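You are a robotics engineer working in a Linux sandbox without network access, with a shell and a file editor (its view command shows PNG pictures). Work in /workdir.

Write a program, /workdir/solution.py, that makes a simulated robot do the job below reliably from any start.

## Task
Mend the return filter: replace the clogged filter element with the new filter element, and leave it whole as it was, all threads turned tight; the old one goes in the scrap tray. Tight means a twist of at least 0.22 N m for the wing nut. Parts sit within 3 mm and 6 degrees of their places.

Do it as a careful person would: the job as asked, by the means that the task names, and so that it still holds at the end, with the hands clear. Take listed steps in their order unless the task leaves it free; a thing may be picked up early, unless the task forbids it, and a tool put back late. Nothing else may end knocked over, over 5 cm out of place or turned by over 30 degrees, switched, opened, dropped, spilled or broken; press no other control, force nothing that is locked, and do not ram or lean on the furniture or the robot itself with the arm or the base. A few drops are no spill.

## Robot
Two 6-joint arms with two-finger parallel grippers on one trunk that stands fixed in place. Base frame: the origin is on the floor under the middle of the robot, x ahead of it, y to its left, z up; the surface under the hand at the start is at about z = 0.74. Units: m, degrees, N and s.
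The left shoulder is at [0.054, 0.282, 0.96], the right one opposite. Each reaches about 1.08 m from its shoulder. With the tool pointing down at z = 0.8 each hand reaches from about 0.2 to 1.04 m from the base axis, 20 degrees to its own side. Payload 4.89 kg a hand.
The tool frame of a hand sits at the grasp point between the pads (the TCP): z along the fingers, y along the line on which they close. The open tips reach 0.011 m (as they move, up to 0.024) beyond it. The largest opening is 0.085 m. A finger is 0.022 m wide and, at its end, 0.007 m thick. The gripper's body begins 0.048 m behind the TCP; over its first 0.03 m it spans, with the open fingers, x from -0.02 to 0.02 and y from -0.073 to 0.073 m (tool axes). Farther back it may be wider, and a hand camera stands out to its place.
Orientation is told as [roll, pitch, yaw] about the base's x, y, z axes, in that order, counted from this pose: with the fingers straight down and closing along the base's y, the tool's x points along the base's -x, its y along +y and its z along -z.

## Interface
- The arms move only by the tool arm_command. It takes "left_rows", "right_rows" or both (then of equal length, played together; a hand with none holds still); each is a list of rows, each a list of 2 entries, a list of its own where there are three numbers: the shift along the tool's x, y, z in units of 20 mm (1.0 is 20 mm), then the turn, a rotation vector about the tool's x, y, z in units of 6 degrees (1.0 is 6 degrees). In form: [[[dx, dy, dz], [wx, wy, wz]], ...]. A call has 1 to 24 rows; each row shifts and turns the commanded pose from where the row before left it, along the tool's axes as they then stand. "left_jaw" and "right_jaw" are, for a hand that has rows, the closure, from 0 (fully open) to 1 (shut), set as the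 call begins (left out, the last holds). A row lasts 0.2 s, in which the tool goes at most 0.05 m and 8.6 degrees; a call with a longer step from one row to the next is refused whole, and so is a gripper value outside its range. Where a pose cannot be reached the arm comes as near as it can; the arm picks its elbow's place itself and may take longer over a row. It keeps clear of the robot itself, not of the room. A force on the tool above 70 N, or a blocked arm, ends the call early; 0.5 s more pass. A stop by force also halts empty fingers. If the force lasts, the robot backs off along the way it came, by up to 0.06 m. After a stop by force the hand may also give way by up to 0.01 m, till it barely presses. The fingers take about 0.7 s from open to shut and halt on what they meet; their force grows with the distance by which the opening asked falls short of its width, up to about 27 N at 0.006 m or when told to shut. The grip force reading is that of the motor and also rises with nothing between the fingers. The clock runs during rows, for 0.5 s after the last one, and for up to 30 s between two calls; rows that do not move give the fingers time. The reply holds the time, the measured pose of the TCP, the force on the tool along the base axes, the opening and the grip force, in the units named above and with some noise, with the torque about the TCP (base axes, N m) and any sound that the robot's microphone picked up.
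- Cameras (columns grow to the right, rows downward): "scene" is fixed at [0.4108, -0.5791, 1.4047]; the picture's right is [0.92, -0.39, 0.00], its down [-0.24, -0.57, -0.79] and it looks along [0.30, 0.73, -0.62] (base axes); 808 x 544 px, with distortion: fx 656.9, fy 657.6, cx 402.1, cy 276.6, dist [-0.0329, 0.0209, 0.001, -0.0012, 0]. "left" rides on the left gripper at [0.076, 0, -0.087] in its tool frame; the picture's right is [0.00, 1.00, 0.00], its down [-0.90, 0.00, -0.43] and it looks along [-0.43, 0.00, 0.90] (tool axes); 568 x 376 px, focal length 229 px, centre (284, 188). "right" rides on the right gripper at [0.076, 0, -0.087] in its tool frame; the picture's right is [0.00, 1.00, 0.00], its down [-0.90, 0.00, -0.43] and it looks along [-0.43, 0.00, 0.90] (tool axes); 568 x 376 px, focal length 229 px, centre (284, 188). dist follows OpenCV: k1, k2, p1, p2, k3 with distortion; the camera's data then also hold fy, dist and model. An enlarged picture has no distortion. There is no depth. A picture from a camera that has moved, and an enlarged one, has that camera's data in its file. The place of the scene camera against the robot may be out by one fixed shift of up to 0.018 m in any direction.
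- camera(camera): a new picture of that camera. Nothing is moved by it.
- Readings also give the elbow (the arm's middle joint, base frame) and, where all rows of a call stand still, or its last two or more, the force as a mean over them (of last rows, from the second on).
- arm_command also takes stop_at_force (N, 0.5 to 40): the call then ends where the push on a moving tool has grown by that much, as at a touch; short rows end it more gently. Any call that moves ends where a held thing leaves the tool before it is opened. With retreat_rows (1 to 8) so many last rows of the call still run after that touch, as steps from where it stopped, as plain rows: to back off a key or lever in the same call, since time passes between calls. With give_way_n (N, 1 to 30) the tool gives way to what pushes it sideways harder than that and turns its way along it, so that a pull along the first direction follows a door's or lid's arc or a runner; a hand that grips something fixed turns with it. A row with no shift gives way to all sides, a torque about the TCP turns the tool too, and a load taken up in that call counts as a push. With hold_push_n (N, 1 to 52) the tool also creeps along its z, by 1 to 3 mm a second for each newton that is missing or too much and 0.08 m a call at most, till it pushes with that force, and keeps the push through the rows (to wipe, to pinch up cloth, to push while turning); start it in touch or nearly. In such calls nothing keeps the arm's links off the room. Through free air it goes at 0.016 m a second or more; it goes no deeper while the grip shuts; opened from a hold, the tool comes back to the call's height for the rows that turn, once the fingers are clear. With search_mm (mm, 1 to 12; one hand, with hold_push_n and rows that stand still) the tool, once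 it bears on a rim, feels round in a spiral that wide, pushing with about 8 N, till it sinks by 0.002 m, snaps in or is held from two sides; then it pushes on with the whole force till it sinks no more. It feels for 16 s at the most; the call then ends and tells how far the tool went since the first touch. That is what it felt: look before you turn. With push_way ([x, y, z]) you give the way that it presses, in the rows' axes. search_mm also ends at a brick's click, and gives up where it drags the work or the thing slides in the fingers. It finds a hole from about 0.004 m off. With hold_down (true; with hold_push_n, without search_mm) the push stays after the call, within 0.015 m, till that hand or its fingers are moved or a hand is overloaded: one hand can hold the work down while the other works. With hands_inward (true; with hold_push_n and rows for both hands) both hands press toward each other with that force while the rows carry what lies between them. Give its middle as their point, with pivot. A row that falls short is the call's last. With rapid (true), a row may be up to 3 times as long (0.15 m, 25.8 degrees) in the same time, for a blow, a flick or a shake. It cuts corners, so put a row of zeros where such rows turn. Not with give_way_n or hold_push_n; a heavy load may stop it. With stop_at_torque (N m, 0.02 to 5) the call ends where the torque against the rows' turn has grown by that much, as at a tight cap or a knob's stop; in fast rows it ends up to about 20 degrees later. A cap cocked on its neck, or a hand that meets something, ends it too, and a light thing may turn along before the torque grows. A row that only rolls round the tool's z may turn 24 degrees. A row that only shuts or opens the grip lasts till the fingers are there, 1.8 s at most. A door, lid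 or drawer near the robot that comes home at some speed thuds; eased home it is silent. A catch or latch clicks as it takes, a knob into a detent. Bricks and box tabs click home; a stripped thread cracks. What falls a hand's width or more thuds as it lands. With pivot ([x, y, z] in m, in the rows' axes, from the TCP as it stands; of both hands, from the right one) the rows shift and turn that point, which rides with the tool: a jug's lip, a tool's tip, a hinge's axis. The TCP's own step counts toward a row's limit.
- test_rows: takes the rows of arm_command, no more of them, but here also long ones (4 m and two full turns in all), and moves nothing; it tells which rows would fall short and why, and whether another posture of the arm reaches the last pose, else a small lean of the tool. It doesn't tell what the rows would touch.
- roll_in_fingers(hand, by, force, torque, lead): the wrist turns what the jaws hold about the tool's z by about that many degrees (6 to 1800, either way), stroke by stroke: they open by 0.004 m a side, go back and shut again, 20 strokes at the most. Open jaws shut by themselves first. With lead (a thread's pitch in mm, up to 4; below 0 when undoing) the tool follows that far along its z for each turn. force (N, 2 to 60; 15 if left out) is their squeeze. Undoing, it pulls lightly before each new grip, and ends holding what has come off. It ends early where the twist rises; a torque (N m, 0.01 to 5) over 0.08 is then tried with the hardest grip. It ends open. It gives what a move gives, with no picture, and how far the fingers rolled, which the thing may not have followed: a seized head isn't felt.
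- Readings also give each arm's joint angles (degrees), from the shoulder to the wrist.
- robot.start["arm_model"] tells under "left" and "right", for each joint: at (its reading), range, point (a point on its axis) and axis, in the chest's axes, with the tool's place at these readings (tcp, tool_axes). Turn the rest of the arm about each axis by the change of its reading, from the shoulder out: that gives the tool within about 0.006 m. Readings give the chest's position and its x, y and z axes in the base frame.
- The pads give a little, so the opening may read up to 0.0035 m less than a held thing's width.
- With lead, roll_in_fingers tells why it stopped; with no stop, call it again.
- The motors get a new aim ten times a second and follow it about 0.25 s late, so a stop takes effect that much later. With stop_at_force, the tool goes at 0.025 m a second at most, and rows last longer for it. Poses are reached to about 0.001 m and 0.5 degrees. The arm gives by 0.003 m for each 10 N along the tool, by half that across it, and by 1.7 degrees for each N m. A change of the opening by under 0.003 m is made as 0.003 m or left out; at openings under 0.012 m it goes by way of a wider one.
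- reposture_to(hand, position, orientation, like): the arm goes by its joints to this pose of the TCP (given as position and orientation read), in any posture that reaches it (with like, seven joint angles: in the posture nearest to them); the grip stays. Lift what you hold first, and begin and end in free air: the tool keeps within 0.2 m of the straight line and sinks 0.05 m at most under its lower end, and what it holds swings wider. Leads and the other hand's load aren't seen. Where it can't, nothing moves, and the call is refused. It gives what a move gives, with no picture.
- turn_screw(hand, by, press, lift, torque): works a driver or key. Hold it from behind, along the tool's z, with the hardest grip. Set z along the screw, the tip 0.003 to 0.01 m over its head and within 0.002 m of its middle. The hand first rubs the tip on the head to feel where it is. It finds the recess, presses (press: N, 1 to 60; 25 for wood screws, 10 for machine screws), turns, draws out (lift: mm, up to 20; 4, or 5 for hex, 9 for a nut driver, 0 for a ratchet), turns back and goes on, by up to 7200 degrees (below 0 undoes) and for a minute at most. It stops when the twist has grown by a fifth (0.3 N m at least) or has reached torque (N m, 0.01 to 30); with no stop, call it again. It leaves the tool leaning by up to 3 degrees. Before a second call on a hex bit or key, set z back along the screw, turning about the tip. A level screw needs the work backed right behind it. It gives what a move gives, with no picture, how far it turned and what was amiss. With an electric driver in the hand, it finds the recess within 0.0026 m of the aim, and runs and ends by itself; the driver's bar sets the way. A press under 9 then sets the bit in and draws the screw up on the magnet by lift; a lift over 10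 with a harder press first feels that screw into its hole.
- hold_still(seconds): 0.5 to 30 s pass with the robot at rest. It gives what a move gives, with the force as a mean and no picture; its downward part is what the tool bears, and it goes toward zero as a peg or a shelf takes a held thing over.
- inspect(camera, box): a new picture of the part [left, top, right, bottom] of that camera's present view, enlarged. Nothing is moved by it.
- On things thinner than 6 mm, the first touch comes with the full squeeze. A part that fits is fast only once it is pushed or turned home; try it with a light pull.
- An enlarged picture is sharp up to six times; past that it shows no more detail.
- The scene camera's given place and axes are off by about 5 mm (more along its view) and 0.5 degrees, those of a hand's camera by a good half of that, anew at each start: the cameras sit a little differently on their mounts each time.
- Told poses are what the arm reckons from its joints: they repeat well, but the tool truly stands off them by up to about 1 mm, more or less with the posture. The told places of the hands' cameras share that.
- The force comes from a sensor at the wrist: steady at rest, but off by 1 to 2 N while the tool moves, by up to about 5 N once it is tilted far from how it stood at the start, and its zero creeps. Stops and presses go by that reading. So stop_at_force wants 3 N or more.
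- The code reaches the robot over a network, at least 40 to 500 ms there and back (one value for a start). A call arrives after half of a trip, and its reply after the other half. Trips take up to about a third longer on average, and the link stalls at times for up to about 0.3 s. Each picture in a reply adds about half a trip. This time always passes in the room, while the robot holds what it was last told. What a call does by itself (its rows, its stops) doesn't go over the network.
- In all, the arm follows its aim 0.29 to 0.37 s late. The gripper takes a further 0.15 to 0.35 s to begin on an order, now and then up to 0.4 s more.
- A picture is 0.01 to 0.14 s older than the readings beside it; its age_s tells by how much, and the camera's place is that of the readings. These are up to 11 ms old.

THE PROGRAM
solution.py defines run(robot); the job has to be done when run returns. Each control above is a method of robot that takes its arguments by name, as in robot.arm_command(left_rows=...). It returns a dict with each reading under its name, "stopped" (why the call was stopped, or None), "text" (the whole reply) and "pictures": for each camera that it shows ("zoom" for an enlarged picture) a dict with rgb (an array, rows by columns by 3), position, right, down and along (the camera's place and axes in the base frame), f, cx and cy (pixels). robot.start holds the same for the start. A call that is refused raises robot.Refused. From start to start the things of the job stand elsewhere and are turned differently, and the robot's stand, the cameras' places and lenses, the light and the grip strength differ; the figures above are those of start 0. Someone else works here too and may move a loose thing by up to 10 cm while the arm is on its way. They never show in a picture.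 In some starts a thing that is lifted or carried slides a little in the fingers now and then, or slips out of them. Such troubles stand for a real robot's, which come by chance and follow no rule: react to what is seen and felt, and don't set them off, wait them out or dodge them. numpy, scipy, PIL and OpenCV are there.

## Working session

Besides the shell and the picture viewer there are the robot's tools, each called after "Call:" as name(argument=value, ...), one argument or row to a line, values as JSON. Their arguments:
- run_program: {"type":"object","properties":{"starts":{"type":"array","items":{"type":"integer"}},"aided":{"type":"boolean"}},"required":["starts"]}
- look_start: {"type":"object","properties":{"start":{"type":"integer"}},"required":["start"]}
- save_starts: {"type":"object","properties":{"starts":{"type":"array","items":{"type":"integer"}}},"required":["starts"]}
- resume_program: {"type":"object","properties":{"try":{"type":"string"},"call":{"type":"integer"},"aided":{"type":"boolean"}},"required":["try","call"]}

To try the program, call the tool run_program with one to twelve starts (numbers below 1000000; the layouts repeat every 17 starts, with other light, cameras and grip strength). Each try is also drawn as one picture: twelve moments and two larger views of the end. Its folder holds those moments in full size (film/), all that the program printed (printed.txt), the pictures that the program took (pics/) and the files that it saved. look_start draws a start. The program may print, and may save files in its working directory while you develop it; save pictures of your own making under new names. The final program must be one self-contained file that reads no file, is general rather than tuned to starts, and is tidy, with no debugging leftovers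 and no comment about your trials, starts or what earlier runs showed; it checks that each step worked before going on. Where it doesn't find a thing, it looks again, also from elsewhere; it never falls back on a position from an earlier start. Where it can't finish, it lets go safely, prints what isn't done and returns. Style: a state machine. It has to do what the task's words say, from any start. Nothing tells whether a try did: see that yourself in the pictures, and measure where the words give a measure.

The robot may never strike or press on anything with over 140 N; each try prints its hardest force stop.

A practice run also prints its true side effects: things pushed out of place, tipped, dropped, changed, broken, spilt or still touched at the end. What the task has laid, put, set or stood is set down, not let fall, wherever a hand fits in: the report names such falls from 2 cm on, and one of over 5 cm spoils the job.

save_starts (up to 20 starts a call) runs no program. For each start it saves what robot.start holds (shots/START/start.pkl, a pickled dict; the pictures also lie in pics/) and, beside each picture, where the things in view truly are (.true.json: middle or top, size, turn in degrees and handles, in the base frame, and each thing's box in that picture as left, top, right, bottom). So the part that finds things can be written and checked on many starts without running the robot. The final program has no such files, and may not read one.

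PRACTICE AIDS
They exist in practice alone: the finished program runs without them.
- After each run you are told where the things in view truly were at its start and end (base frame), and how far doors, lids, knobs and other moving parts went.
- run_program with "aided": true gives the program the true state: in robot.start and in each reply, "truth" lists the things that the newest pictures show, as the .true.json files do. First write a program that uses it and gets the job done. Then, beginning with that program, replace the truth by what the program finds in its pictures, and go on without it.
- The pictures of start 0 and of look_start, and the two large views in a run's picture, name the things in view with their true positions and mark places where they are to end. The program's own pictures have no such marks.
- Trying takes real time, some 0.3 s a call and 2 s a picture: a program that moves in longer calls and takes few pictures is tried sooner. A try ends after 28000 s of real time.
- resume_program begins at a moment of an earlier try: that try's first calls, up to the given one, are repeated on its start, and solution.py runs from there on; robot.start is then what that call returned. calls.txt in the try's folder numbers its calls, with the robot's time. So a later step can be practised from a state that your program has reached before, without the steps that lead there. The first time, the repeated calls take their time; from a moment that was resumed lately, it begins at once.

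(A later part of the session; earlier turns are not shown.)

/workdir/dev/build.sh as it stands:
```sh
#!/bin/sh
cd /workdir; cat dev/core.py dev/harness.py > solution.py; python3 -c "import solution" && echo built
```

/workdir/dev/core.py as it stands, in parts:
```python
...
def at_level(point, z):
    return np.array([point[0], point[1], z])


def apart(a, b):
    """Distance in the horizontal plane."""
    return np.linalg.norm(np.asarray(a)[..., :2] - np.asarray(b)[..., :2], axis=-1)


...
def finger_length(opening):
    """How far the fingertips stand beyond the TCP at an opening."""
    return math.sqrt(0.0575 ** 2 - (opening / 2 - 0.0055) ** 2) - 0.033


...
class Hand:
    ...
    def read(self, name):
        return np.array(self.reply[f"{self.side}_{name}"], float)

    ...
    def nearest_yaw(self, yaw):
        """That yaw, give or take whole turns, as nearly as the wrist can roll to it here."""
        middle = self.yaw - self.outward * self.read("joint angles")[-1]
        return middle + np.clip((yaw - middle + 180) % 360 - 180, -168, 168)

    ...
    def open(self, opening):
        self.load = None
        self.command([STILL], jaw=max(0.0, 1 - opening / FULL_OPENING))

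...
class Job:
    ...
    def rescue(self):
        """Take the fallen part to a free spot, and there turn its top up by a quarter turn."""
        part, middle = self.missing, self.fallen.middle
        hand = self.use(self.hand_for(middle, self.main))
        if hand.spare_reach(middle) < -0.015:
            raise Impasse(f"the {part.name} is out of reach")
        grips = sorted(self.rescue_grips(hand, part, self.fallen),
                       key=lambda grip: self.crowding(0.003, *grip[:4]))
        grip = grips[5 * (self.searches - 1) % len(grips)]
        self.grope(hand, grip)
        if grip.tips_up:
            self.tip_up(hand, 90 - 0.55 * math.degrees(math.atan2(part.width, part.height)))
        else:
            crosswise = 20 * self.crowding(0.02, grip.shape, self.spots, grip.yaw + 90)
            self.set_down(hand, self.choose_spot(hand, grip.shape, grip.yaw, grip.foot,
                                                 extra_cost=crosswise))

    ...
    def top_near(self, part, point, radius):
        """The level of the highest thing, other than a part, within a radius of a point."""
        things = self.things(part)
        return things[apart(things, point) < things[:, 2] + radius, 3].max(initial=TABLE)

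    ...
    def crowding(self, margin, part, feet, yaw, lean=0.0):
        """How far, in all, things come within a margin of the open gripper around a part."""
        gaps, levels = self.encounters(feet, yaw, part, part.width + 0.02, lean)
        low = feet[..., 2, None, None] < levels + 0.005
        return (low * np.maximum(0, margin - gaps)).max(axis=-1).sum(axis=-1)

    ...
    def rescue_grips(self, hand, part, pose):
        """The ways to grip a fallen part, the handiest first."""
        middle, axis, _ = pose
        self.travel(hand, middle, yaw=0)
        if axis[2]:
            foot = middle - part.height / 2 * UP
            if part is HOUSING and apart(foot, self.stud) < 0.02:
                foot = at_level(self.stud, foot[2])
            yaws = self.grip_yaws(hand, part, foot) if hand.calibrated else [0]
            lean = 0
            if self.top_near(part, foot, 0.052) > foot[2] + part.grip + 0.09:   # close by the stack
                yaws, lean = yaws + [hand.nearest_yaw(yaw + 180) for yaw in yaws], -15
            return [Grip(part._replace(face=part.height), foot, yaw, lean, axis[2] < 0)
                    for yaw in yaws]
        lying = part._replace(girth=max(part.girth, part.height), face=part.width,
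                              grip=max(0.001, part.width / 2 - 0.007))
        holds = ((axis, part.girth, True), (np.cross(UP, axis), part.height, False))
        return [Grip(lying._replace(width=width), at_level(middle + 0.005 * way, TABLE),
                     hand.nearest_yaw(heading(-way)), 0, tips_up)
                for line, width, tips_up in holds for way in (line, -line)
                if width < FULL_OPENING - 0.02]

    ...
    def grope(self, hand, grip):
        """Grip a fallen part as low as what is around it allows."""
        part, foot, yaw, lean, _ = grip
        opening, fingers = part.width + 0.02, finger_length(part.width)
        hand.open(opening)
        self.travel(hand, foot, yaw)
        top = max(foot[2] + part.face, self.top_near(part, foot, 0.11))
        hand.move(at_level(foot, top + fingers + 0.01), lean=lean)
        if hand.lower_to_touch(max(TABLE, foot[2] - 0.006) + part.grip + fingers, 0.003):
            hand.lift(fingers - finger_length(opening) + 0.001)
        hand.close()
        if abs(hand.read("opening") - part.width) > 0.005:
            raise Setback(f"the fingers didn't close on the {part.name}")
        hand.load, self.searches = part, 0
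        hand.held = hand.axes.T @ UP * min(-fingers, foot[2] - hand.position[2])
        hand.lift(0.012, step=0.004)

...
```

```bash
cd /workdir && python3 - <<'EOF'
p='dev/core.py'; s=open(p).read()
def rep(a,b,n=1):
    global s
    assert s.count(a)==n,(a,s.count(a))
    s=s.replace(a,b)
rep('''        """How far, in all, things come within a margin of the open gripper around a part."""''',
    '''        """How far things come within a margin of the open gripper around a part."""''')
rep("return (low * np.maximum(0, margin - gaps)).max(axis=-1).sum(axis=-1)","return np.linalg.norm((low * np.maximum(0, margin - gaps)).max(axis=-1), axis=-1)")
rep("grips[5 * (self.searches - 1)","grips[3 * (self.searches - 1)")
rep('''            if self.top_near(part, foot, 0.052) > foot[2] + part.grip + 0.09:   # close by the stack
                yaws, lean = yaws + [hand.nearest_yaw(yaw + 180) for yaw in yaws], -15
''','''            if self.top_near(part, foot, 0.052) > foot[2] + part.grip + 0.09:
                # Close by the stack: lean away from it, and grip with the pads' inner halves.
                yaws, lean = yaws + [hand.nearest_yaw(yaw + 180) for yaw in yaws], -15
                away = apart(foot, self.stud)
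                foot = foot + at_level(foot - self.stud, 0) * np.clip(0.075 - away, 0, 0.009) / away
''')
rep("opening, fingers = part.width + 0.02, finger_length(part.width)","opening, fingers = 1.3 * part.width + 0.004, finger_length(part.width)")
open(p,'w').write(s)
EOF
awk 'length>100{print FILENAME": "FNR}' dev/core.py
cat dev/core.py dev/harness.py > solution.py && python3 -c "import solution" && echo ok; sed -n '/def __init__(self, robot):/,/def run/p' dev/core.py | head -30
```

```text
ok
    def __init__(self, robot):
        self.robot = robot
        self.hands = [Hand(robot, "left"), Hand(robot, "right")]
        self.main = None                  # the hand that works on the filter
        self.busy = None                  # the hand that is out over the table
        self.stud = None                  # its tip
        self.stud_fresh = False           # whether it was seen since it was last touched
        self.tray = None
        self.spots = None                 # where parts may be laid out
        self.stack = [OLD] + OVER_ELEMENT  # what is on the stud, from the bottom up
        self.loose = {}                   # the foot of each part off the stud, as last known
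        self.missing = None               # a loose part whose place is in doubt
        self.fallen = None                # its pose, if it was found in a bad one
        self.searches = 0                 # how often it was found since it was last gripped
        self.scrapped = self.tight = False

    def run(self):
```

Call:
run_program(
  starts=[29,30,31,32,33,34,35,36,37,38,39,40],
  aided=true,
)

```text
start 29: the program ran to its end; ended at 742 s after 554 calls; force stops 0; side effects: none; picture: runs/021_start29/film.png
truly, at the start (base frame, m): new filter element middle [0.834, 0.232, 0.762], turned 61.0 degrees; filter housing middle [0.785, 0.04, 0.82], turned -90.0 degrees; sealing collar middle [0.785, 0.04, 0.866], turned -90.0 degrees; wing nut middle [0.785, 0.04, 0.879], turned -90.0 degrees; filter scrap top [0.825, -0.185, 0.744], turned -90.0 degrees; scrap tray middle [0.825, -0.185, 0.757], turned -90.0 degrees; filter head middle [0.785, 0.04, 0.814], turned -90.0 degrees
truly, at the end (base frame, m): new filter element middle [0.785, 0.04, 0.807], turned 60.0 degrees; bypass disc middle [0.786, 0.04, 0.833], turned -90.0 degrees; magnet ring middle [0.786, 0.04, 0.841], turned -90.0 degrees; element spring middle [0.786, 0.04, 0.851], turned -90.0 degrees; filter housing middle [0.786, 0.04, 0.82], turned -90.0 degrees; sealing collar middle [0.785, 0.039, 0.866], turned -91.0 degrees; wing nut middle [0.785, 0.04, 0.879], turned -98.0 degrees; clogged filter element middle [0.822, -0.184, 0.766], turned -90.0 degrees; filter scrap top [0.825, -0.185, 0.744], turned -90.0 degrees
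BUILD: the filter housing is no longer where it was
The filter is mended, and the clogged element is in the scrap tray.

start 30: the program ran to its end; ended at 793 s after 551 calls; force stops 0; side effects: none; picture: runs/021_start30/film.png
truly, at the start (base frame, m): new filter element middle [0.678, 0.148, 0.762], turned 86.0 degrees; filter housing middle [0.785, 0.14, 0.82], turned -90.0 degrees; sealing collar middle [0.785, 0.14, 0.866], turned -90.0 degrees; wing nut middle [0.785, 0.14, 0.879], turned -90.0 degrees; filter scrap top [0.825, -0.085, 0.744], turned -90.0 degrees; filter head middle [0.785, 0.14, 0.814], turned -90.0 degrees; scrap tray middle [0.825, -0.085, 0.757], turned -90.0 degrees
truly, at the end (base frame, m): new filter element middle [0.785, 0.14, 0.807], turned 85.0 degrees; filter housing middle [0.785, 0.14, 0.82], turned -90.0 degrees; sealing collar middle [0.785, 0.14, 0.866], turned -90.0 degrees; wing nut middle [0.785, 0.14, 0.879], turned 83.0 degrees; clogged filter element middle [0.825, -0.083, 0.766], turned -90.0 degrees; filter scrap top [0.825, -0.085, 0.744], turned -90.0 degrees
The filter is mended, and the clogged element is in the scrap tray.

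start 31: the program ran to its end; ended at 840 s after 537 calls; force stops 0; side effects: none; picture: runs/021_start31/film.png
truly, at the start (base frame, m): new filter element middle [0.776, 0.222, 0.762], turned 66.0 degrees; filter housing middle [0.835, 0.09, 0.82], turned -90.0 degrees; sealing collar middle [0.835, 0.09, 0.866], turned -90.0 degrees; wing nut middle [0.835, 0.09, 0.879], turned -90.0 degrees; filter scrap top [0.875, -0.135, 0.744], turned -90.0 degrees
truly, at the end (base frame, m): new filter element middle [0.835, 0.089, 0.807], turned 65.0 degrees; magnet ring middle [0.835, 0.09, 0.841], turned -90.0 degrees; element spring middle [0.835, 0.089, 0.851], turned -90.0 degrees; filter housing middle [0.835, 0.09, 0.82], turned -91.0 degrees; sealing collar middle [0.835, 0.09, 0.866], turned -91.0 degrees; wing nut middle [0.835, 0.09, 0.879], turned 83.0 degrees; clogged filter element middle [0.87, -0.134, 0.766], turned -90.0 degrees; filter scrap top [0.875, -0.135, 0.744], turned -90.0 degrees
The filter is mended, and the clogged element is in the scrap tray.

start 32: the program ran to its end; ended at 799 s after 553 calls; force stops 0; side effects: none; picture: runs/021_start32/film.png
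truly, at the start (base frame, m): new filter element middle [0.869, 0.311, 0.762], turned 1.0 degrees; filter housing middle [0.885, 0.09, 0.82], turned -90.0 degrees; sealing collar middle [0.885, 0.09, 0.866], turned -90.0 degrees; wing nut middle [0.885, 0.09, 0.879], turned -90.0 degrees; filter scrap top [0.925, -0.135, 0.744], turned -90.0 degrees
truly, at the end (base frame, m): new filter element middle [0.885, 0.089, 0.807], turned 0.0 degrees; bypass disc middle [0.885, 0.089, 0.833], turned -91.0 degrees; magnet ring middle [0.885, 0.089, 0.841], turned -91.0 degrees; element spring middle [0.885, 0.089, 0.851], turned -91.0 degrees; filter housing middle [0.885, 0.09, 0.82], turned -91.0 degrees; sealing collar middle [0.885, 0.089, 0.866], turned -93.0 degrees; wing nut middle [0.885, 0.09, 0.879], turned 84.0 degrees; clogged filter element middle [0.918, -0.134, 0.766], turned -90.0 degrees; filter scrap top [0.925, -0.135, 0.744], turned -90.0 degrees
The filter is mended, and the clogged element is in the scrap tray.

start 33: the program ran to its end; ended at 721 s after 528 calls; force stops 0; side effects: none; picture: runs/021_start33/film.png
truly, at the start (base frame, m): new filter element middle [0.732, 0.038, 0.762], turned -16.0 degrees; filter housing middle [0.835, -0.06, 0.82], turned -90.0 degrees; sealing collar middle [0.835, -0.06, 0.866], turned -90.0 degrees; wing nut middle [0.835, -0.06, 0.879], turned -90.0 degrees; filter scrap top [0.875, -0.285, 0.744], turned -90.0 degrees
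truly, at the end (base frame, m): new filter element middle [0.835, -0.06, 0.807], turned -17.0 degrees; filter housing middle [0.835, -0.061, 0.82], turned -91.0 degrees; sealing collar middle [0.835, -0.06, 0.866], turned -91.0 degrees; wing nut middle [0.835, -0.06, 0.879], turned 83.0 degrees; clogged filter element middle [0.875, -0.285, 0.766], turned -90.0 degrees; filter scrap top [0.875, -0.285, 0.744], turned -90.0 degrees
BUILD: the wing nut is no longer where it was
The filter is mended, and the clogged element is in the scrap tray.

start 34: the program ran to its end; ended at 772 s after 515 calls; force stops 0; side effects: none; picture: runs/021_start34/film.png
truly, at the start (base frame, m): new filter element middle [0.828, 0.149, 0.762], turned 99.0 degrees; filter housing middle [0.685, 0.04, 0.82], turned -90.0 degrees; sealing collar middle [0.685, 0.04, 0.866], turned -90.0 degrees; wing nut middle [0.685, 0.04, 0.879], turned -90.0 degrees; filter scrap top [0.725, -0.185, 0.744], turned -90.0 degrees; scrap tray middle [0.725, -0.185, 0.757], turned -90.0 degrees
truly, at the end (base frame, m): new filter element middle [0.685, 0.04, 0.807], turned 98.0 degrees; filter housing middle [0.685, 0.04, 0.82], turned -90.0 degrees; sealing collar middle [0.685, 0.04, 0.866], turned -90.0 degrees; wing nut middle [0.685, 0.04, 0.879], turned -99.0 degrees; clogged filter element middle [0.725, -0.185, 0.766], turned -90.0 degrees; filter scrap top [0.725, -0.185, 0.744], turned -90.0 degrees; scrap tray middle [0.725, -0.185, 0.757], turned -90.0 degrees
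The filter is mended, and the clogged element is in the scrap tray.

start 35: the program ran to its end; ended at 870 s after 551 calls; force stops 0; side effects: none; picture: runs/021_start35/film.png
truly, at the start (base frame, m): new filter element middle [0.707, 0.223, 0.762], turned -97.0 degrees; filter housing middle [0.835, 0.09, 0.82], turned -90.0 degrees; sealing collar middle [0.835, 0.09, 0.866], turned -90.0 degrees; wing nut middle [0.835, 0.09, 0.879], turned -90.0 degrees; filter scrap top [0.875, -0.135, 0.744], turned -90.0 degrees; filter head middle [0.835, 0.09, 0.814], turned -90.0 degrees; scrap tray middle [0.875, -0.135, 0.757], turned -90.0 degrees
truly, at the end (base frame, m): new filter element middle [0.835, 0.089, 0.807], turned -98.0 degrees; bypass disc middle [0.835, 0.09, 0.833], turned -89.0 degrees; magnet ring middle [0.835, 0.09, 0.841], turned -91.0 degrees; element spring middle [0.836, 0.089, 0.851], turned -84.0 degrees; filter housing middle [0.835, 0.089, 0.82], turned -90.0 degrees; sealing collar middle [0.835, 0.09, 0.866], turned -90.0 degrees; wing nut middle [0.835, 0.09, 0.879], turned -99.0 degrees; clogged filter element middle [0.87, -0.135, 0.766], turned -90.0 degrees; filter scrap top [0.875, -0.135, 0.744], turned -90.0 degrees
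BUILD: the element spring slipped out
The filter is mended, and the clogged element is in the scrap tray.

start 36: the program ran to its end; ended at 954 s after 559 calls; force stops 0; side effects: none; picture: runs/021_start36/film.png
truly, at the start (base frame, m): new filter element middle [0.833, 0.162, 0.762], turned -88.0 degrees; filter housing middle [0.835, 0.04, 0.82], turned -90.0 degrees; sealing collar middle [0.835, 0.04, 0.866], turned -90.0 degrees; wing nut middle [0.835, 0.04, 0.879], turned -90.0 degrees; filter scrap top [0.875, -0.185, 0.744], turned -90.0 degrees
truly, at the end (base frame, m): new filter element middle [0.835, 0.04, 0.807], turned -88.0 degrees; bypass disc middle [0.835, 0.04, 0.833], turned -86.0 degrees; magnet ring middle [0.835, 0.04, 0.841], turned -90.0 degrees; element spring middle [0.835, 0.04, 0.851], turned -90.0 degrees; filter housing middle [0.835, 0.04, 0.82], turned -89.0 degrees; sealing collar middle [0.835, 0.04, 0.866], turned -89.0 degrees; wing nut middle [0.835, 0.04, 0.879], turned -101.0 degrees; clogged filter element middle [0.869, -0.183, 0.766], turned -90.0 degrees; filter scrap top [0.875, -0.185, 0.744], turned -90.0 degrees
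BUILD: the left arm was stopped in row 2 (left hand): the held thing left the tool; the commanded pose is now the measured one
The filter is mended, and the clogged element is in the scrap tray.

start 37: the program ran to its end; ended at 842 s after 534 calls; force stops 0; side effects: none; picture: runs/021_start37/film.png
truly, at the start (base frame, m): new filter element middle [0.802, 0.306, 0.762], turned -41.0 degrees; filter housing middle [0.835, 0.09, 0.82], turned -90.0 degrees; sealing collar middle [0.835, 0.09, 0.866], turned -90.0 degrees; wing nut middle [0.835, 0.09, 0.879], turned -90.0 degrees; filter scrap top [0.875, -0.135, 0.744], turned -90.0 degrees
truly, at the end (base frame, m): bypass disc middle [0.835, 0.089, 0.833], turned -90.0 degrees; magnet ring middle [0.835, 0.089, 0.841], turned -90.0 degrees; element spring middle [0.836, 0.089, 0.851], turned -90.0 degrees; filter housing middle [0.835, 0.09, 0.82], turned -90.0 degrees; sealing collar middle [0.835, 0.09, 0.866], turned -90.0 degrees; wing nut middle [0.835, 0.09, 0.879], turned 84.0 degrees; clogged filter element middle [0.869, -0.136, 0.766], turned -90.0 degrees; filter scrap top [0.875, -0.135, 0.744], turned -90.0 degrees
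The filter is mended, and the clogged element is in the scrap tray.

start 38: the program ran to its end; ended at 847 s after 553 calls; force stops 0; side effects: none; picture: runs/021_start38/film.png
truly, at the start (base frame, m): new filter element middle [0.927, 0.269, 0.762], turned -126.0 degrees; filter housing middle [0.835, 0.09, 0.82], turned -90.0 degrees; sealing collar middle [0.835, 0.09, 0.866], turned -90.0 degrees; wing nut middle [0.835, 0.09, 0.879], turned -90.0 degrees; filter scrap top [0.875, -0.135, 0.744], turned -90.0 degrees; filter head middle [0.835, 0.09, 0.814], turned -90.0 degrees
truly, at the end (base frame, m): new filter element middle [0.836, 0.09, 0.807], turned -127.0 degrees; bypass disc middle [0.836, 0.09, 0.833], turned -90.0 degrees; magnet ring middle [0.835, 0.09, 0.841], turned -90.0 degrees; element spring middle [0.836, 0.09, 0.851], turned -88.0 degrees; filter housing middle [0.836, 0.09, 0.82], turned -91.0 degrees; sealing collar middle [0.836, 0.09, 0.866], turned -91.0 degrees; wing nut middle [0.835, 0.09, 0.879], turned 82.0 degrees; clogged filter element middle [0.87, -0.134, 0.766], turned -90.0 degrees; filter scrap top [0.875, -0.135, 0.744], turned -90.0 degrees
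UNDO: the wing nut slipped out
The filter is mended, and the clogged element is in the scrap tray.

start 39: the program ran to its end; ended at 804 s after 504 calls; force stops 0; side effects: none; picture: runs/021_start39/film.png
truly, at the start (base frame, m): new filter element middle [0.646, 0.044, 0.762], turned 147.0 degrees; filter housing middle [0.735, -0.01, 0.82], turned -90.0 degrees; sealing collar middle [0.735, -0.01, 0.866], turned -90.0 degrees; wing nut middle [0.735, -0.01, 0.879], turned -90.0 degrees; filter scrap top [0.775, -0.235, 0.744], turned -90.0 degrees; filter head middle [0.735, -0.01, 0.814], turned -90.0 degrees
truly, at the end (base frame, m): new filter element middle [0.735, -0.01, 0.807], turned 147.0 degrees; filter housing middle [0.735, -0.01, 0.82], turned -91.0 degrees; sealing collar middle [0.735, -0.01, 0.866], turned -91.0 degrees; wing nut middle [0.735, -0.01, 0.879], turned 81.0 degrees; clogged filter element middle [0.775, -0.235, 0.766], turned -90.0 degrees; filter scrap top [0.775, -0.235, 0.744], turned -90.0 degrees; scrap tray middle [0.775, -0.235, 0.757], turned -90.0 degrees
The filter is mended, and the clogged element is in the scrap tray.

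start 40: the program ran to its end; ended at 797 s after 543 calls; force stops 0; side effects: none; picture: runs/021_start40/film.png
truly, at the start (base frame, m): new filter element middle [0.67, 0.345, 0.762], turned 1.0 degrees; filter housing middle [0.685, 0.09, 0.82], turned -90.0 degrees; sealing collar middle [0.685, 0.09, 0.866], turned -90.0 degrees; wing nut middle [0.685, 0.09, 0.879], turned -90.0 degrees; filter scrap top [0.725, -0.135, 0.744], turned -90.0 degrees; scrap tray middle [0.725, -0.135, 0.757], turned -90.0 degrees; filter head middle [0.685, 0.09, 0.814], turned -90.0 degrees
truly, at the end (base frame, m): magnet ring middle [0.686, 0.09, 0.841], turned -91.0 degrees; filter housing middle [0.685, 0.09, 0.82], turned -91.0 degrees; sealing collar middle [0.685, 0.09, 0.866], turned -91.0 degrees; wing nut middle [0.685, 0.09, 0.879], turned 79.0 degrees; clogged filter element middle [0.725, -0.135, 0.766], turned -90.0 degrees; filter scrap top [0.725, -0.135, 0.744], turned -90.0 degrees
UNDO: the wing nut slipped out
STRIP: the left arm was stopped in row 5 (left hand): the held thing left the tool; the commanded pose is now the measured one
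The filter is mended, and the clogged element is in the scrap tray.
```

```bash
cd /workdir && for r in 35 36 38 40; do for n in $(grep -n "!! SETBACK" runs/021_start$r/log.txt | cut -d: -f1); do echo "== $r"; sed -n "$((n-6)),$((n))p" runs/021_start$r/log.txt | cut -c1-250; sed -n "$((n+1)),$((n+70))p" runs/021_start$r/log.txt | grep -E "POSE.*span=0.00|>> (rescue|strip|build|tighten|undo)" | head -3 | cut -c1-170; done; done
```

```text
== 35
346 t=547 l n1 d=[0 0 0] w=[0 0 0] ft_jaw=1.00 p=[0.7001, 0.0193, 0.7659] o=[-0.1, -0.2, 0.2] F=[-0.2, 1.0, 0.0] Tz=0.0 op=0.0181 g=34.1  
347 inspect z67 [237, 204, 332, 267]
      FIT SPRING z67 score=0.69 c=[0.6985 0.0193 0.752 ] dg=[-0.56  0.21  0.  ] T [0.699, 0.02, 0.746] [0.74, 0.752] tilt 0
>> carry left
348 t=549 l n1 d=[  0.    0.  -23.4] w=[0. 0. 0.] p=[0.6993, 0.0194, 0.7892] o=[-0.1, -0.2, 0.2] F=[0.1, 0.2, -0.3] Tz=-0.01 op=0.0181 g=33.5  
349 t=551 l n6 d=[-111.9   56.9 -131.5] w=[0. 0. 0.] p=[0.7923, 0.0675, 0.8991] o=[-0.1, -0.1, 0.2] F=[0.1, 0.6, 0.0] Tz=-0.01 op=0.0 g=24.7 STOP stopped in row 6 (left hand): the held thing left the tool; the commanded pose is now the  
!! SETBACK carry the element spring slipped out
      POSE  spring z70 span=0.0025 score=0.72 m=[0.7527 0.038  0.746 ] ax=[0. 0. 1.] 0.1s T e=[ 1 -1  0] tilt 0 yaw -83.0
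>> build
>> build
== 36
377 t=639 l n9 d=[ 0.1  0.2 35.9] w=[0. 0. 0.] _force=6.00 p=[0.7202, 0.1199, 0.812] o=[0.0, -0.1, 0.1] F=[0.2, -0.1, 0.4] Tz=0.01 op=0.0785 g=0.0  
378 t=641 l n1 d=[0 0 0] w=[0 0 0] ft_jaw=1.00 p=[0.7202, 0.12, 0.812] o=[0.1, -0.2, 0.1] F=[0.3, -0.1, 0.5] Tz=0.01 op=0.0587 g=32.9  
379 inspect z73 [194, 212, 372, 330]
      FIT HOUSING z73 score=0.75 c=[0.7204 0.1201 0.825 ] dg=[ 0.44 -0.2   0.  ] T [0.72, 0.12, 0.783] [0.74, 0.825] tilt 0
>> carry left
380 t=644 l n2 d=[  0.    0.  -44.6] w=[0. 0. 0.] p=[0.7202, 0.1201, 0.8568] o=[0.1, -0.1, 0.1] F=[0.0, 0.4, -0.3] Tz=-0.01 op=0.044 g=2.2 STOP stopped in row 2 (left hand): the held thing left the tool; the commanded pose is now the  
!! SETBACK carry the left arm was stopped in row 2 (left hand): the held thing left the tool; the commanded pose is now the measured one
      POSE housing z78 span=0.007083333333333334 score=0.75 m=[0.7194 0.1265 0.7825] ax=[0. 0. 1.] 0.9s T e=[ 0  0 -1] tilt 0 yaw -88.0
>> build
>> build
== 38
117 t=189 l n1 d=[0. 0. 0.] w=[0. 0. 0.] p=[0.835, 0.09, 0.9233] o=[0.0, -0.1, 89.9] F=[0.0, 0.0, -0.9] Tz=0.01 op=0.0168 g=44.1  
>> set_down left
>> carry left
118 t=190 l n1 d=[25.8 17.7  1. ] w=[0. 0. 0.] p=[0.8171, 0.0643, 0.9228] o=[0.0, -0.2, 90.0] F=[0.3, 0.4, -0.3] Tz=0.0 op=0.0168 g=43.6  
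119 t=192 l n1 d=[22.6 15.4 18.2] w=[0. 0. 0.] p=[0.8018, 0.0414, 0.9046] o=[0.0, -0.2, 90.0] F=[0.5, 0.5, 0.0] Tz=0.0 op=0.0168 g=43.5  
120 t=193 l n4 d=[ 61.1  42.  115.1] w=[0. 0. 0.] p=[0.76, -0.0201, 0.7895] o=[0.0, -0.2, 90.0] F=[0.6, -0.2, 0.4] Tz=0.02 op=0.0 g=32.3 STOP stopped in row 4 (left hand): the held thing left the tool; the commanded pose is now the  
!! SETBACK carry the wing nut slipped out
      POSE ing nut z26 span=0.0025 score=0.64 m=[ 0.7828 -0.0127  0.7495] ax=[0. 0. 1.] 0.4s T e=[ 0 -1  0] tilt 0 yaw 95.0
>> strip
>> strip
== 40
119 t=182 l n1 d=[0. 0. 0.] w=[0. 0. 0.] p=[0.6843, 0.0901, 0.924] o=[0.2, -0.1, 90.0] F=[0.3, 0.3, -0.8] Tz=0.01 op=0.0168 g=39.0  
>> set_down left
>> carry left
120 t=183 l n1 d=[28.8 13.2  1.1] w=[0. 0. 0.] p=[0.6712, 0.0617, 0.9227] o=[0.2, -0.1, 90.1] F=[0.8, 0.5, -0.1] Tz=0.02 op=0.0168 g=39.3  
121 t=184 l n1 d=[21.7  9.8 18. ] w=[0. 0. 0.] p=[0.6616, 0.0394, 0.9054] o=[0.1, 0.0, 90.0] F=[0.0, 0.9, 0.4] Tz=0.02 op=0.0168 g=38.9  
122 t=185 l n4 d=[ 68.2  31.4 115.2] w=[0. 0. 0.] p=[0.63, -0.0288, 0.7894] o=[0.1, 0.0, 90.0] F=[0.6, 0.5, -0.2] Tz=0.03 op=0.0 g=29.6 STOP stopped in row 4 (left hand): the held thing left the tool; the commanded pose is now the  
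!! SETBACK carry the wing nut slipped out
      POSE ing nut z29 span=0.0025 score=0.67 m=[ 0.6151 -0.0141  0.7495] ax=[0. 0. 1.] 0.3s T e=[0 1 0] tilt 0 yaw 86.0
>> strip
>> strip
== 40
165 inspect z35 [192, 212, 375, 333]
      FIT HOUSING z35 score=0.77 c=[0.6848 0.0904 0.863 ] dg=[-0.33  0.24  0.  ] T [0.685, 0.09, 0.82] [0.778, 0.863] tilt 0
166 t=245 l n4 d=[  0.   0. -12.] w=[0. 0. 0.] p=[0.6856, 0.0903, 0.8627] o=[0.0, 0.2, 0.1] F=[-0.2, 0.2, -2.0] Tz=0.01 op=0.0587 g=38.6  
>> set_down left
>> carry left
167 t=246 l n6 d=[   0.     0.  -127.8] w=[0. 0. 0.] p=[0.6849, 0.0904, 0.9589] o=[-0.1, 0.0, 0.1] F=[-0.3, 0.4, -0.1] Tz=0.01 op=0.04 g=1.8 STOP stopped in row 5 (left hand): the held thing left the tool; the commanded pose is now the  
!! SETBACK carry the left arm was stopped in row 5 (left hand): the held thing left the tool; the commanded pose is now the measured one
      POSE housing z46 span=0.007083333333333334 score=0.72 m=[0.6833 0.0896 0.8215] ax=[0. 0. 1.] 4.4s T e=[-1  0  2] tilt 0 yaw -90.0
>> strip
>> strip
```

```bash
cd /workdir; wc -l dev/core.py; sed -n 1,420p dev/core.py
```

```text
1410 dev/core.py
"""Mend the return filter.

The filter is a stack of round parts on an upright stud, held by a wing nut. The nearer arm
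undoes the nut, lays the parts out on the table, puts the clogged element in the scrap tray
and builds the stack up again around the new one. The other arm helps with what is out of
reach. Parts are found in the hand cameras' pictures by their circular edges. One that has
been moved or has slipped from the fingers is searched for, and stood up again if need be.

Lengths are in metres, angles in degrees and places in the base frame, unless noted.
"""

import math
from collections import namedtuple
from enum import Enum, auto

import cv2
import numpy as np
from scipy import ndimage, optimize, spatial
from scipy.spatial.transform import Rotation

# ---------------------------------------------------------------- the work

UP = np.array([0.0, 0.0, 1.0])
TABLE = 0.74
STUD_TIP = TABLE + 0.141
HEAD_TOP = TABLE + 0.045
TRAVEL = STUD_TIP + 0.047     # at this level nothing is in the way of an empty hand
LOOKOUT = TABLE + 0.305       # at this one it passes over the leaflet too
TRAY_FLOOR = TABLE + 0.004
TRAY_RIM = TABLE + 0.035
PITCH = 0.00125               # of the stud's thread
THREAD = 0.008                # how far the nut runs from its seat till it is off
TIGHT = 0.32                  # N m: well over what is asked, well under what strips
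BARE = 0.035                  # radius of bare table that a part is laid out on

# width: between the pads; girth and height: over all; face: height of the top face over the
# part's foot; seat: height of the foot over the table when the part is in place; grip: height
# of the fingertips over the foot; rings: circular edges as (radius, depth under the face, half
# that shows), in millimetres.
Part = namedtuple("Part", "name width girth height face seat grip rings")
ALL, NEAR, FAR = 0, 1, -1
OLD = Part("clogged filter element", 0.0446, 0.0446, 0.044, 0.044, 0.045, 0.029,
           ((21.88, 0, ALL), (22.3, 0.45, NEAR), (10.45, 0, ALL), (9.4, 1, FAR)))
NEW = OLD._replace(name="new filter element")
BYPASS = Part("bypass disc", 0.0422, 0.0422, 0.008, 0.008, 0.089, 0.0015,
              ((20.55, 0, ALL), (21.05, 0.5, NEAR), (5.65, 0, ALL), (4.4, 1.2, FAR)))
MAGNET = Part("magnet ring", 0.032, 0.032, 0.008, 0.008, 0.097, 0.0015,
              ((15.55, 0, ALL), (16, 0.5, NEAR), (5.6, 0, ALL), (4.5, 1.1, FAR)))
SPRING = Part("element spring", 0.018, 0.018, 0.012, 0.012, 0.105, 0.0015,
              ((7.7, 1.5, ALL), (6.1, 1.5, ALL), (7.6, 10.5, NEAR)))
HOUSING = Part("filter housing", 0.0588, 0.0588, 0.085, 0.085, 0.038, 0.053,
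               ((28.1, 1.15, ALL), (4.47, 0, ALL)))
COLLAR = Part("sealing collar", 0.0228, 0.0228, 0.007, 0.007, 0.123, 0.0015,
              ((11.05, 0, ALL), (11.5, 0.45, NEAR), (5.15, 0, ALL), (4.35, 0.8, FAR)))
NUT = Part("wing nut", 0.017, 0.042, 0.019, 0.011, 0.130, 0.003,
           ((8.05, 0, ALL), (8.5, 0.5, NEAR), (5.03, 0, ALL), (4.2, 0.8, FAR)))
OVER_ELEMENT = [BYPASS, MAGNET, SPRING, HOUSING, COLLAR, NUT]
PARTS = {part.name: part for part in [OLD, NEW] + OVER_ELEMENT}
STUD_RINGS = ((2.72, 0, ALL), (3.6, 0.9, NEAR))
FILTER_RINGS = ((2.72, 0, ALL), (5.03, 0, ALL), (8.05, 0, ALL), (11.05, 11, NEAR),
                (28.1, 19.15, ALL))
# One wing's upper edge, from the hub out and back, in millimetres from the hub's face.
WING = ((8, 1.7, 0.7), (13, 1.7, 8), (19.6, 1.7, 8),
        (19.6, -1.7, 8), (13, -1.7, 8), (8, -1.7, 0.7))
# The parts that can lie on their side: the hoops round each and the line of its flank, both as
# (radius, depth under the face), and how far round from the front that line shows.
ELEMENT_SIDE = (((22.3, 0.3), (22.3, 3), (22.3, 41), (22.3, 43.7)), ((22.1, 3), (22.1, 41)),
                (90, 24, 11))
SIDES = {
    OLD: ELEMENT_SIDE,
    NEW: ELEMENT_SIDE,
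    SPRING: (((7, 0.5), (7, 3), (7, 6), (7, 9), (7, 11.5)), ((8, 1), (8, 11)), (90,)),
    HOUSING: (((28.1, 1), (29.5, 25.5), (29.5, 34), (29.4, 85)), ((29.6, 4), (29.6, 84)), (90,)),
    NUT: (((8.5, 0.2), (8.5, 10.8)),
          ((8, 9.5), (13.3, 7.5), (20.3, -1.5), (19.3, -8), (12.7, -8), (8, 0)), (90,)),
}
# The rings on the underside of those that aren't the same both ways up.
UNDERSIDES = {HOUSING: ((29.5, 0, ALL), (27.2, 0, ALL), (25.8, 1, ALL)), NUT: NUT.rings}


class Setback(Exception):
    """A step went wrong, and is to be tried again from a safe state."""


class Impasse(Setback):
    """A step went wrong, and trying again won't help."""


def at_level(point, z):
    return np.array([point[0], point[1], z])


def apart(a, b):
    """Distance in the horizontal plane."""
    return np.linalg.norm(np.asarray(a)[..., :2] - np.asarray(b)[..., :2], axis=-1)


def heading(way):
    return math.degrees(math.atan2(way[1], way[0]))


def turned(axis, degrees):
    return Rotation.from_rotvec(np.multiply(axis, math.radians(degrees))).as_matrix()


def circle(count):
    """Level unit vectors, evenly all round."""
    angle = np.linspace(0, 2 * math.pi, count, endpoint=False)
    return np.column_stack([np.cos(angle), np.sin(angle), np.zeros(count)])


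def half_turn_near(angle, wanted):
    """The angle, give or take half turns, that lies nearest to the wanted one."""
    return wanted + (angle - wanted + 90) % 180 - 90


# ---------------------------------------------------------------- seeing

Fit = namedtuple("Fit", "centre score")
Pose = namedtuple("Pose", "middle axis score")
GOOD_FIT = 0.45
LIKELY_POSE, GOOD_POSE, SURE_POSE = 0.42, 0.5, 0.62
FACE_WEIGHT = 0.7                                 # a face shows more clearly than a side
UNSURE_DEPTH = np.arange(-0.016, 0.0161, 0.002)   # before a camera's mount is known


def camera_axes(picture):
    return np.column_stack([picture[key] for key in ("right", "down", "along")])


class View:
    """A picture with its camera's pose, corrected by the error of the camera's mount."""

    def __init__(self, picture, mount):
        axes = camera_axes(picture)
        self.picture = picture
        self.place = picture["position"] + axes @ mount[:3]
        self.axes = axes @ Rotation.from_rotvec(mount[3:]).as_matrix()

    def pixels(self, points):
        local = (points - self.place) @ self.axes
        slopes = local[..., :2] / np.maximum(local[..., 2:], 1e-3)
        return self.picture["f"] * slopes + (self.picture["cx"], self.picture["cy"])

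    def on_level(self, points, z):
        """Where the lines of sight through these points cross a level."""
        rays = points - self.place
        return self.place + rays * (z - self.place[2]) / rays[..., 2:]


class Plan:
    """A square around a point, redrawn from a view so that its level is true to scale."""

    def __init__(self, view, centre, half, cell=None):
        self.view, self.centre = view, centre
        pixel = (centre - view.place) @ view.axes[:, 2] / view.picture["f"]
        self.cell = cell or max(pixel, half / 350)
        self.middle = int(half / self.cell)
        self.points = self.point(np.moveaxis(np.indices((2 * self.middle + 1,) * 2), 0, -1))
        rgb = view.picture["rgb"]
        pixels = (view.pixels(self.points) - 0.5).astype(np.float32)
        self.rgb = cv2.remap(rgb, pixels, None, cv2.INTER_CUBIC,
                             borderMode=cv2.BORDER_REPLICATE).astype(np.float32)
        self.seen = np.all((pixels >= 0) & (pixels <= np.array(rgb.shape[1::-1]) - 1), axis=-1)

    def point(self, index):
        flat = (np.asarray(index) - self.middle) * self.cell
        return self.centre + flat @ np.eye(2, 3)

    def index(self, points):
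        flat = (self.view.on_level(points, self.centre[2]) - self.centre)[..., :2]
        return flat / self.cell + self.middle


class Edges:
    """The edges in a plan, kept by doubled angle so that it's no matter which side is lighter.

    An outline is a pair of arrays: points, and the ways that it runs there. Its score is
    the share of it that lies along edges.
    """

    def __init__(self, plan, tolerance):
        self.plan = plan
        smooth = cv2.GaussianBlur(plan.rgb, (0, 0), 1.0)
        slopes = [cv2.Sobel(smooth, cv2.CV_32F, *order) for order in ((1, 0), (0, 1))]
        channel = np.argmax(np.hypot(*slopes), axis=-1)[..., None]
        dy, dx = (8 * np.take_along_axis(slope, channel, -1)[..., 0] for slope in slopes)
        grain = 16 + (np.median(np.hypot(dy, dx)[plan.seen]) if plan.seen.any() else 0)
        thin = cv2.Canny(dy.astype(np.int16), dx.astype(np.int16), 1.6 * grain, 3 * grain,
                         L2gradient=True)
        field = -self.doubled(np.dstack([dx, dy])) * ((thin > 0) & plan.seen)[..., None]
        blur = max(1.0, tolerance / plan.cell)
        self.field = cv2.GaussianBlur(field, (0, 0), blur) * blur * math.sqrt(2 * math.pi)

    @staticmethod
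    def doubled(ways):
        angle = 2 * np.arctan2(ways[..., 1], ways[..., 0])
        return np.stack([np.cos(angle), np.sin(angle)], axis=-1)

    def trace(self, points, ways):
        """An outline as it shows in the plan: its indices and doubled ways."""
        index = self.plan.index(points)
        return index, self.doubled(self.plan.index(points + 1e-4 * ways) - index)

    def score(self, points, ways):
        index, wanted = self.trace(points, ways)
        return sum(ndimage.map_coordinates(self.field[..., k], index.T, order=1) @ wanted[:, k]
                   for k in (0, 1)) / len(points)

    def scores(self, points, ways, centre, span):
        """The score of an outline, shifted from its centre to each cell within a span."""
        home = self.plan.index(centre)
        index, wanted = self.trace(centre + points, ways)
        cells = np.rint(index - home).astype(int)
        reach = np.abs(cells).max()
        kernel = np.zeros((2 * reach + 1, 2 * reach + 1, 2), np.float32)
        np.add.at(kernel, tuple((cells + reach).T), wanted / len(points))
        scores = sum(cv2.filter2D(self.field[..., k], -1, kernel[..., k],
                                  borderType=cv2.BORDER_CONSTANT) for k in (0, 1))
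        scores[apart(self.plan.points, self.plan.point(home)) > span] = -1
        return scores


def ring_outline(rings, to_camera):
    points, ways = [], []
    for radius, depth, half in rings:
        out = circle(int(20 * radius))
        out = out[half * (out @ to_camera) >= 0]
        points.append((radius * out - depth * UP) / 1000)
        ways.append(np.cross(UP, out))
    return np.concatenate(points), np.concatenate(ways)


def line_outline(*lines):
    """The outline along lines that are given by their corners, in millimetres."""
    pieces = [np.linspace(a, b, 2 + int(math.dist(a, b) / 0.7)) / 1000
              for corners in lines for a, b in zip(corners, corners[1:])]
    ways = np.concatenate([np.diff(piece, axis=0) for piece in pieces])
    points = np.concatenate([piece[:-1] for piece in pieces]) + ways / 2
    return points, ways / np.linalg.norm(ways, axis=1, keepdims=True)


def side_outline(part, to_camera):
    hoops, flank, flank_angles = SIDES[part]

    def point(radius, depth, angle):
        angle = math.radians(angle + heading(to_camera))
        return radius * math.cos(angle), radius * math.sin(angle), -depth

    return line_outline(*([point(*hoop, angle) for angle in range(-65, 66, 13)] for hoop in hoops),
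                        *([point(*corner, side * angle) for corner in flank]
                          for angle in flank_angles for side in (1, -1)))


def ring_size(rings):
    return max(radius + 0.7 * depth for radius, depth, _ in rings) / 1000


def fit_rings(view, rings, guess, span, drops=(0.0,)):
    """Find a face near a guess. With several drops under that, its height is free."""
    plan = Plan(view, guess, ring_size(rings) + span + 1.3 * np.abs(drops).max() + 0.003)
    edges = Edges(plan, 0.00015)
    points, ways = ring_outline(rings, view.place - guess)
    best, start = -math.inf, guess
    for drop in drops:
        scores = edges.scores(points, ways, guess - drop * UP, span)
        if scores.max() > best:
            best = scores.max()
            peak = plan.point(np.unravel_index(scores.argmax(), scores.shape))
            start = view.on_level(peak, guess[2] - drop)
    sight = (start - view.place) / (start - view.place)[2]
    moves = plan.cell * np.array([(1, 0, 0), (0, 1, 0), 5 * sight][:2 + (len(drops) > 1)])
    result = optimize.minimize(
        lambda steps: -edges.score(start + steps @ moves + points, ways), np.zeros(len(moves)),
        method="Nelder-Mead", options={"xatol": 0.05, "fatol": 1e-4,
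                                       "initial_simplex": np.eye(len(moves) + 1, len(moves), -1)})
    return Fit(start + result.x @ moves, -result.fun)


def likely_places(view, rings, around, span):
    """A few places on a level where a face's outer edge may be, the likeliest first."""
    depth = max(rings)[1] / 1000
    rings = [(radius, 0, ALL) for radius, deep, half in rings
             if half == ALL and abs(deep / 1000 - depth) < 0.002]
    around = around - depth * UP
    plan = Plan(view, around, span + ring_size(rings), min(0.001, span / 250))
    scores = Edges(plan, 1.2 * plan.cell).scores(*ring_outline(rings, UP), around, span)
    places = []
    while len(places) < 4 and scores.max() > 0.35:
        place = plan.point(np.unravel_index(scores.argmax(), scores.shape))
        scores[apart(plan.points, place) < 0.015] = -1
        places.append(place + depth * UP)
    return places


def postures(part, to_camera, highest):
    """The ways a part may rest: its middle's level, its axis, and its outline around that."""
    face = (part.face - part.height / 2) * UP
    points, ways = ring_outline(part.rings, to_camera)
    for foot in np.arange(TABLE, highest + 0.001, 0.003):
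        yield foot + part.height / 2, UP, points + face, ways
    if part is HOUSING and highest > STUD_TIP:   # it may hang askew on the stud's tip
        level = STUD_TIP + 0.0025 - part.height / 2
        for turn in (turned(way, tilt) for way in circle(24) for tilt in (8, 15)):
            yield level, turn[:, 2], (points + face) @ turn.T, ways @ turn.T
    if part in UNDERSIDES:
        points, ways = ring_outline(UNDERSIDES[part], to_camera)
        yield TABLE + part.height / 2, -UP, points + part.height / 2 * UP, ways
    if part in SIDES:
        for angle in range(0, 360 if part in UNDERSIDES else 180, 5):
            turn = turned(UP, angle) @ turned((0, 1, 0), 90)
            points, ways = side_outline(part, turn.T @ (UP if part is NUT else to_camera))
            axis = at_level(turn[:, 2], 0)
            yield TABLE + part.width / 2, axis, (points + face) @ turn.T, ways @ turn.T


def pose_window(view, part, track, span):
    """The middle and radius of what a view has to show of a part within a span of a track."""
    ends = view.on_level(track, track[0, 2])
    size = math.hypot(part.height, part.girth) / 2
    return ends.mean(axis=0), apart(*ends) / 2 + span + 1.4 * size + 0.003


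def fit_pose(view, part, track, span, taken):
    """The likeliest pose of a part whose middle is near a track.

    The track runs from where the middle is if the part stands on the table to where it is
    if the part stands as high as it may. Taken room is given as upright cylinders.
    """
    tolerance = 0.0004 + part.girth / 120
    plan = Plan(view, *pose_window(view, part, track, span), 0.6 * tolerance)
    edges, low, way = Edges(plan, tolerance), track[0], track[1] - track[0]
    best = Pose(low, UP, 0.0)
    for z, axis, points, ways in postures(part, view.place - low, TABLE + way[2]):
        scores = edges.scores(points, ways, low + way * (z - low[2]) / way[2], span)
        cells = np.argwhere(scores > best.score)
        middles = view.on_level(plan.point(cells), z)
        solid = taken[taken[:, 3] > z - part.height / 2]
        gaps = apart(middles[:, None], solid) - solid[:, 2]
        free = (gaps > min(part.width, part.height) / 2).all(axis=1)
        scores = scores[tuple(cells.T)] * free * (FACE_WEIGHT if axis[2] else 1)
        if scores.max(initial=0) > best.score:
            best = Pose(middles[scores.argmax()], axis, scores.max())
    return best


def wing_angle(view, face):
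    """The heading of the wings of the nut that has this face; None if they don't show."""
    edges = Edges(Plan(view, face + 0.008 * UP, 0.028), 0.0004)
    points, ways = line_outline(WING)
    turns = [turned(UP, angle).T for angle in range(360)]
    scores = np.array([edges.score(face + points @ turn, ways @ turn) for turn in turns])
    scores = ndimage.gaussian_filter1d(scores[:180] + scores[180:], 1.5, mode="wrap") / 2
    return float(scores.argmax()) if scores.max() > 0.25 else None


def find_tray(view, around, span):
    """The middle of the red tray's floor; None if it doesn't show."""
    plan = Plan(view, at_level(around, TRAY_RIM), span, 0.002)
    r, g, b = np.moveaxis(plan.rgb, -1, 0)
    red = plan.seen & (r > 1.5 * np.maximum(g, b) + 10) & (g - b < 0.25 * (r - b))
    labels, count = ndimage.label(ndimage.binary_opening(red))
    if not count:
        return None
    cells = np.argwhere(labels == 1 + np.bincount(labels.ravel())[1:].argmax())
    middle, sides, _ = cv2.minAreaRect(cells.astype(np.float32))
    if not 0.095 < min(sides) * plan.cell <= max(sides) * plan.cell < 0.155:
        return None
    return at_level(plan.point(middle), TRAY_FLOOR)


def bare_table(plan):
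    """Which cells of a plan show the green table top with no sharp edge on it."""
    shade = np.log(cv2.GaussianBlur(plan.rgb, (0, 0), 0.003 / plan.cell) + 20)
    slope = np.hypot(*np.gradient(shade, plan.cell, axis=(0, 1))).max(axis=-1)
    r, g, b = np.moveaxis(cv2.GaussianBlur(shade, (0, 0), 0.02 / plan.cell), -1, 0)
    return plan.seen & (slope < 30) & (g + b - 2 * r > -0.05)


def open_spots(views):
    """The spots of the table that one of the views shows with bare table all round."""
    plans = [Plan(view, np.array([0.7, 0.0, TABLE]), 0.6, 0.002) for view in views]
    room = np.max([ndimage.distance_transform_edt(np.pad(bare_table(plan), 1))[1:-1, 1:-1]
                   for plan in plans], axis=0) * plans[0].cell
    labels, _ = ndimage.label(room > BARE)
    table = labels == 1 + np.bincount(labels.ravel(), minlength=2)[1:].argmax()
    return plans[0].points[::5, ::5][table[::5, ::5]]


def odd_places(view, spots, things):
    """Where a view shows something small on the table, other than the known things."""
    plan = Plan(view, at_level(view.place, TABLE), 0.5, 0.002)
    hull, known = np.zeros((2, *plan.seen.shape), np.uint8)

    def cover(mask, points):
        cv2.fillConvexPoly(mask, cv2.convexHull(plan.index(points)[:, ::-1].astype(np.int32)), 1)

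    cover(hull, spots)
    for x, y, radius, top in things:
        cover(known, np.concatenate([(x, y, z) + (radius + 0.01) * circle(16)
                                     for z in (TABLE, top)]))
    table = ndimage.distance_transform_edt(1 - hull) * plan.cell < BARE - 0.005
    above_fingers = view.pixels(plan.points)[..., 1] < 1.08 * view.picture["cy"]
    odd = plan.seen & above_fingers & table & (known == 0) & ~bare_table(plan)
    labels, count = ndimage.label(ndimage.binary_closing(odd, iterations=2))
    blobs = [np.argwhere(labels == label + 1) for label in range(count)]
    return [plan.point(blob.mean(axis=0)) for blob in blobs
            if 0.01 < math.sqrt(len(blob)) * plan.cell < 0.15]


def solve_mount(sightings, level):
    """The error of a camera's mount that makes its sightings of one point agree.

    Returns that error, the point, and how far the sightings still miss it sideways.
    """
    def misses(values):
        for view, centre in sightings:
            true = View(view.picture, values[:6])
            sight = true.axes @ view.axes.T @ (centre - view.place)
            miss = true.place + sight - at_level(values[6:], level)
```

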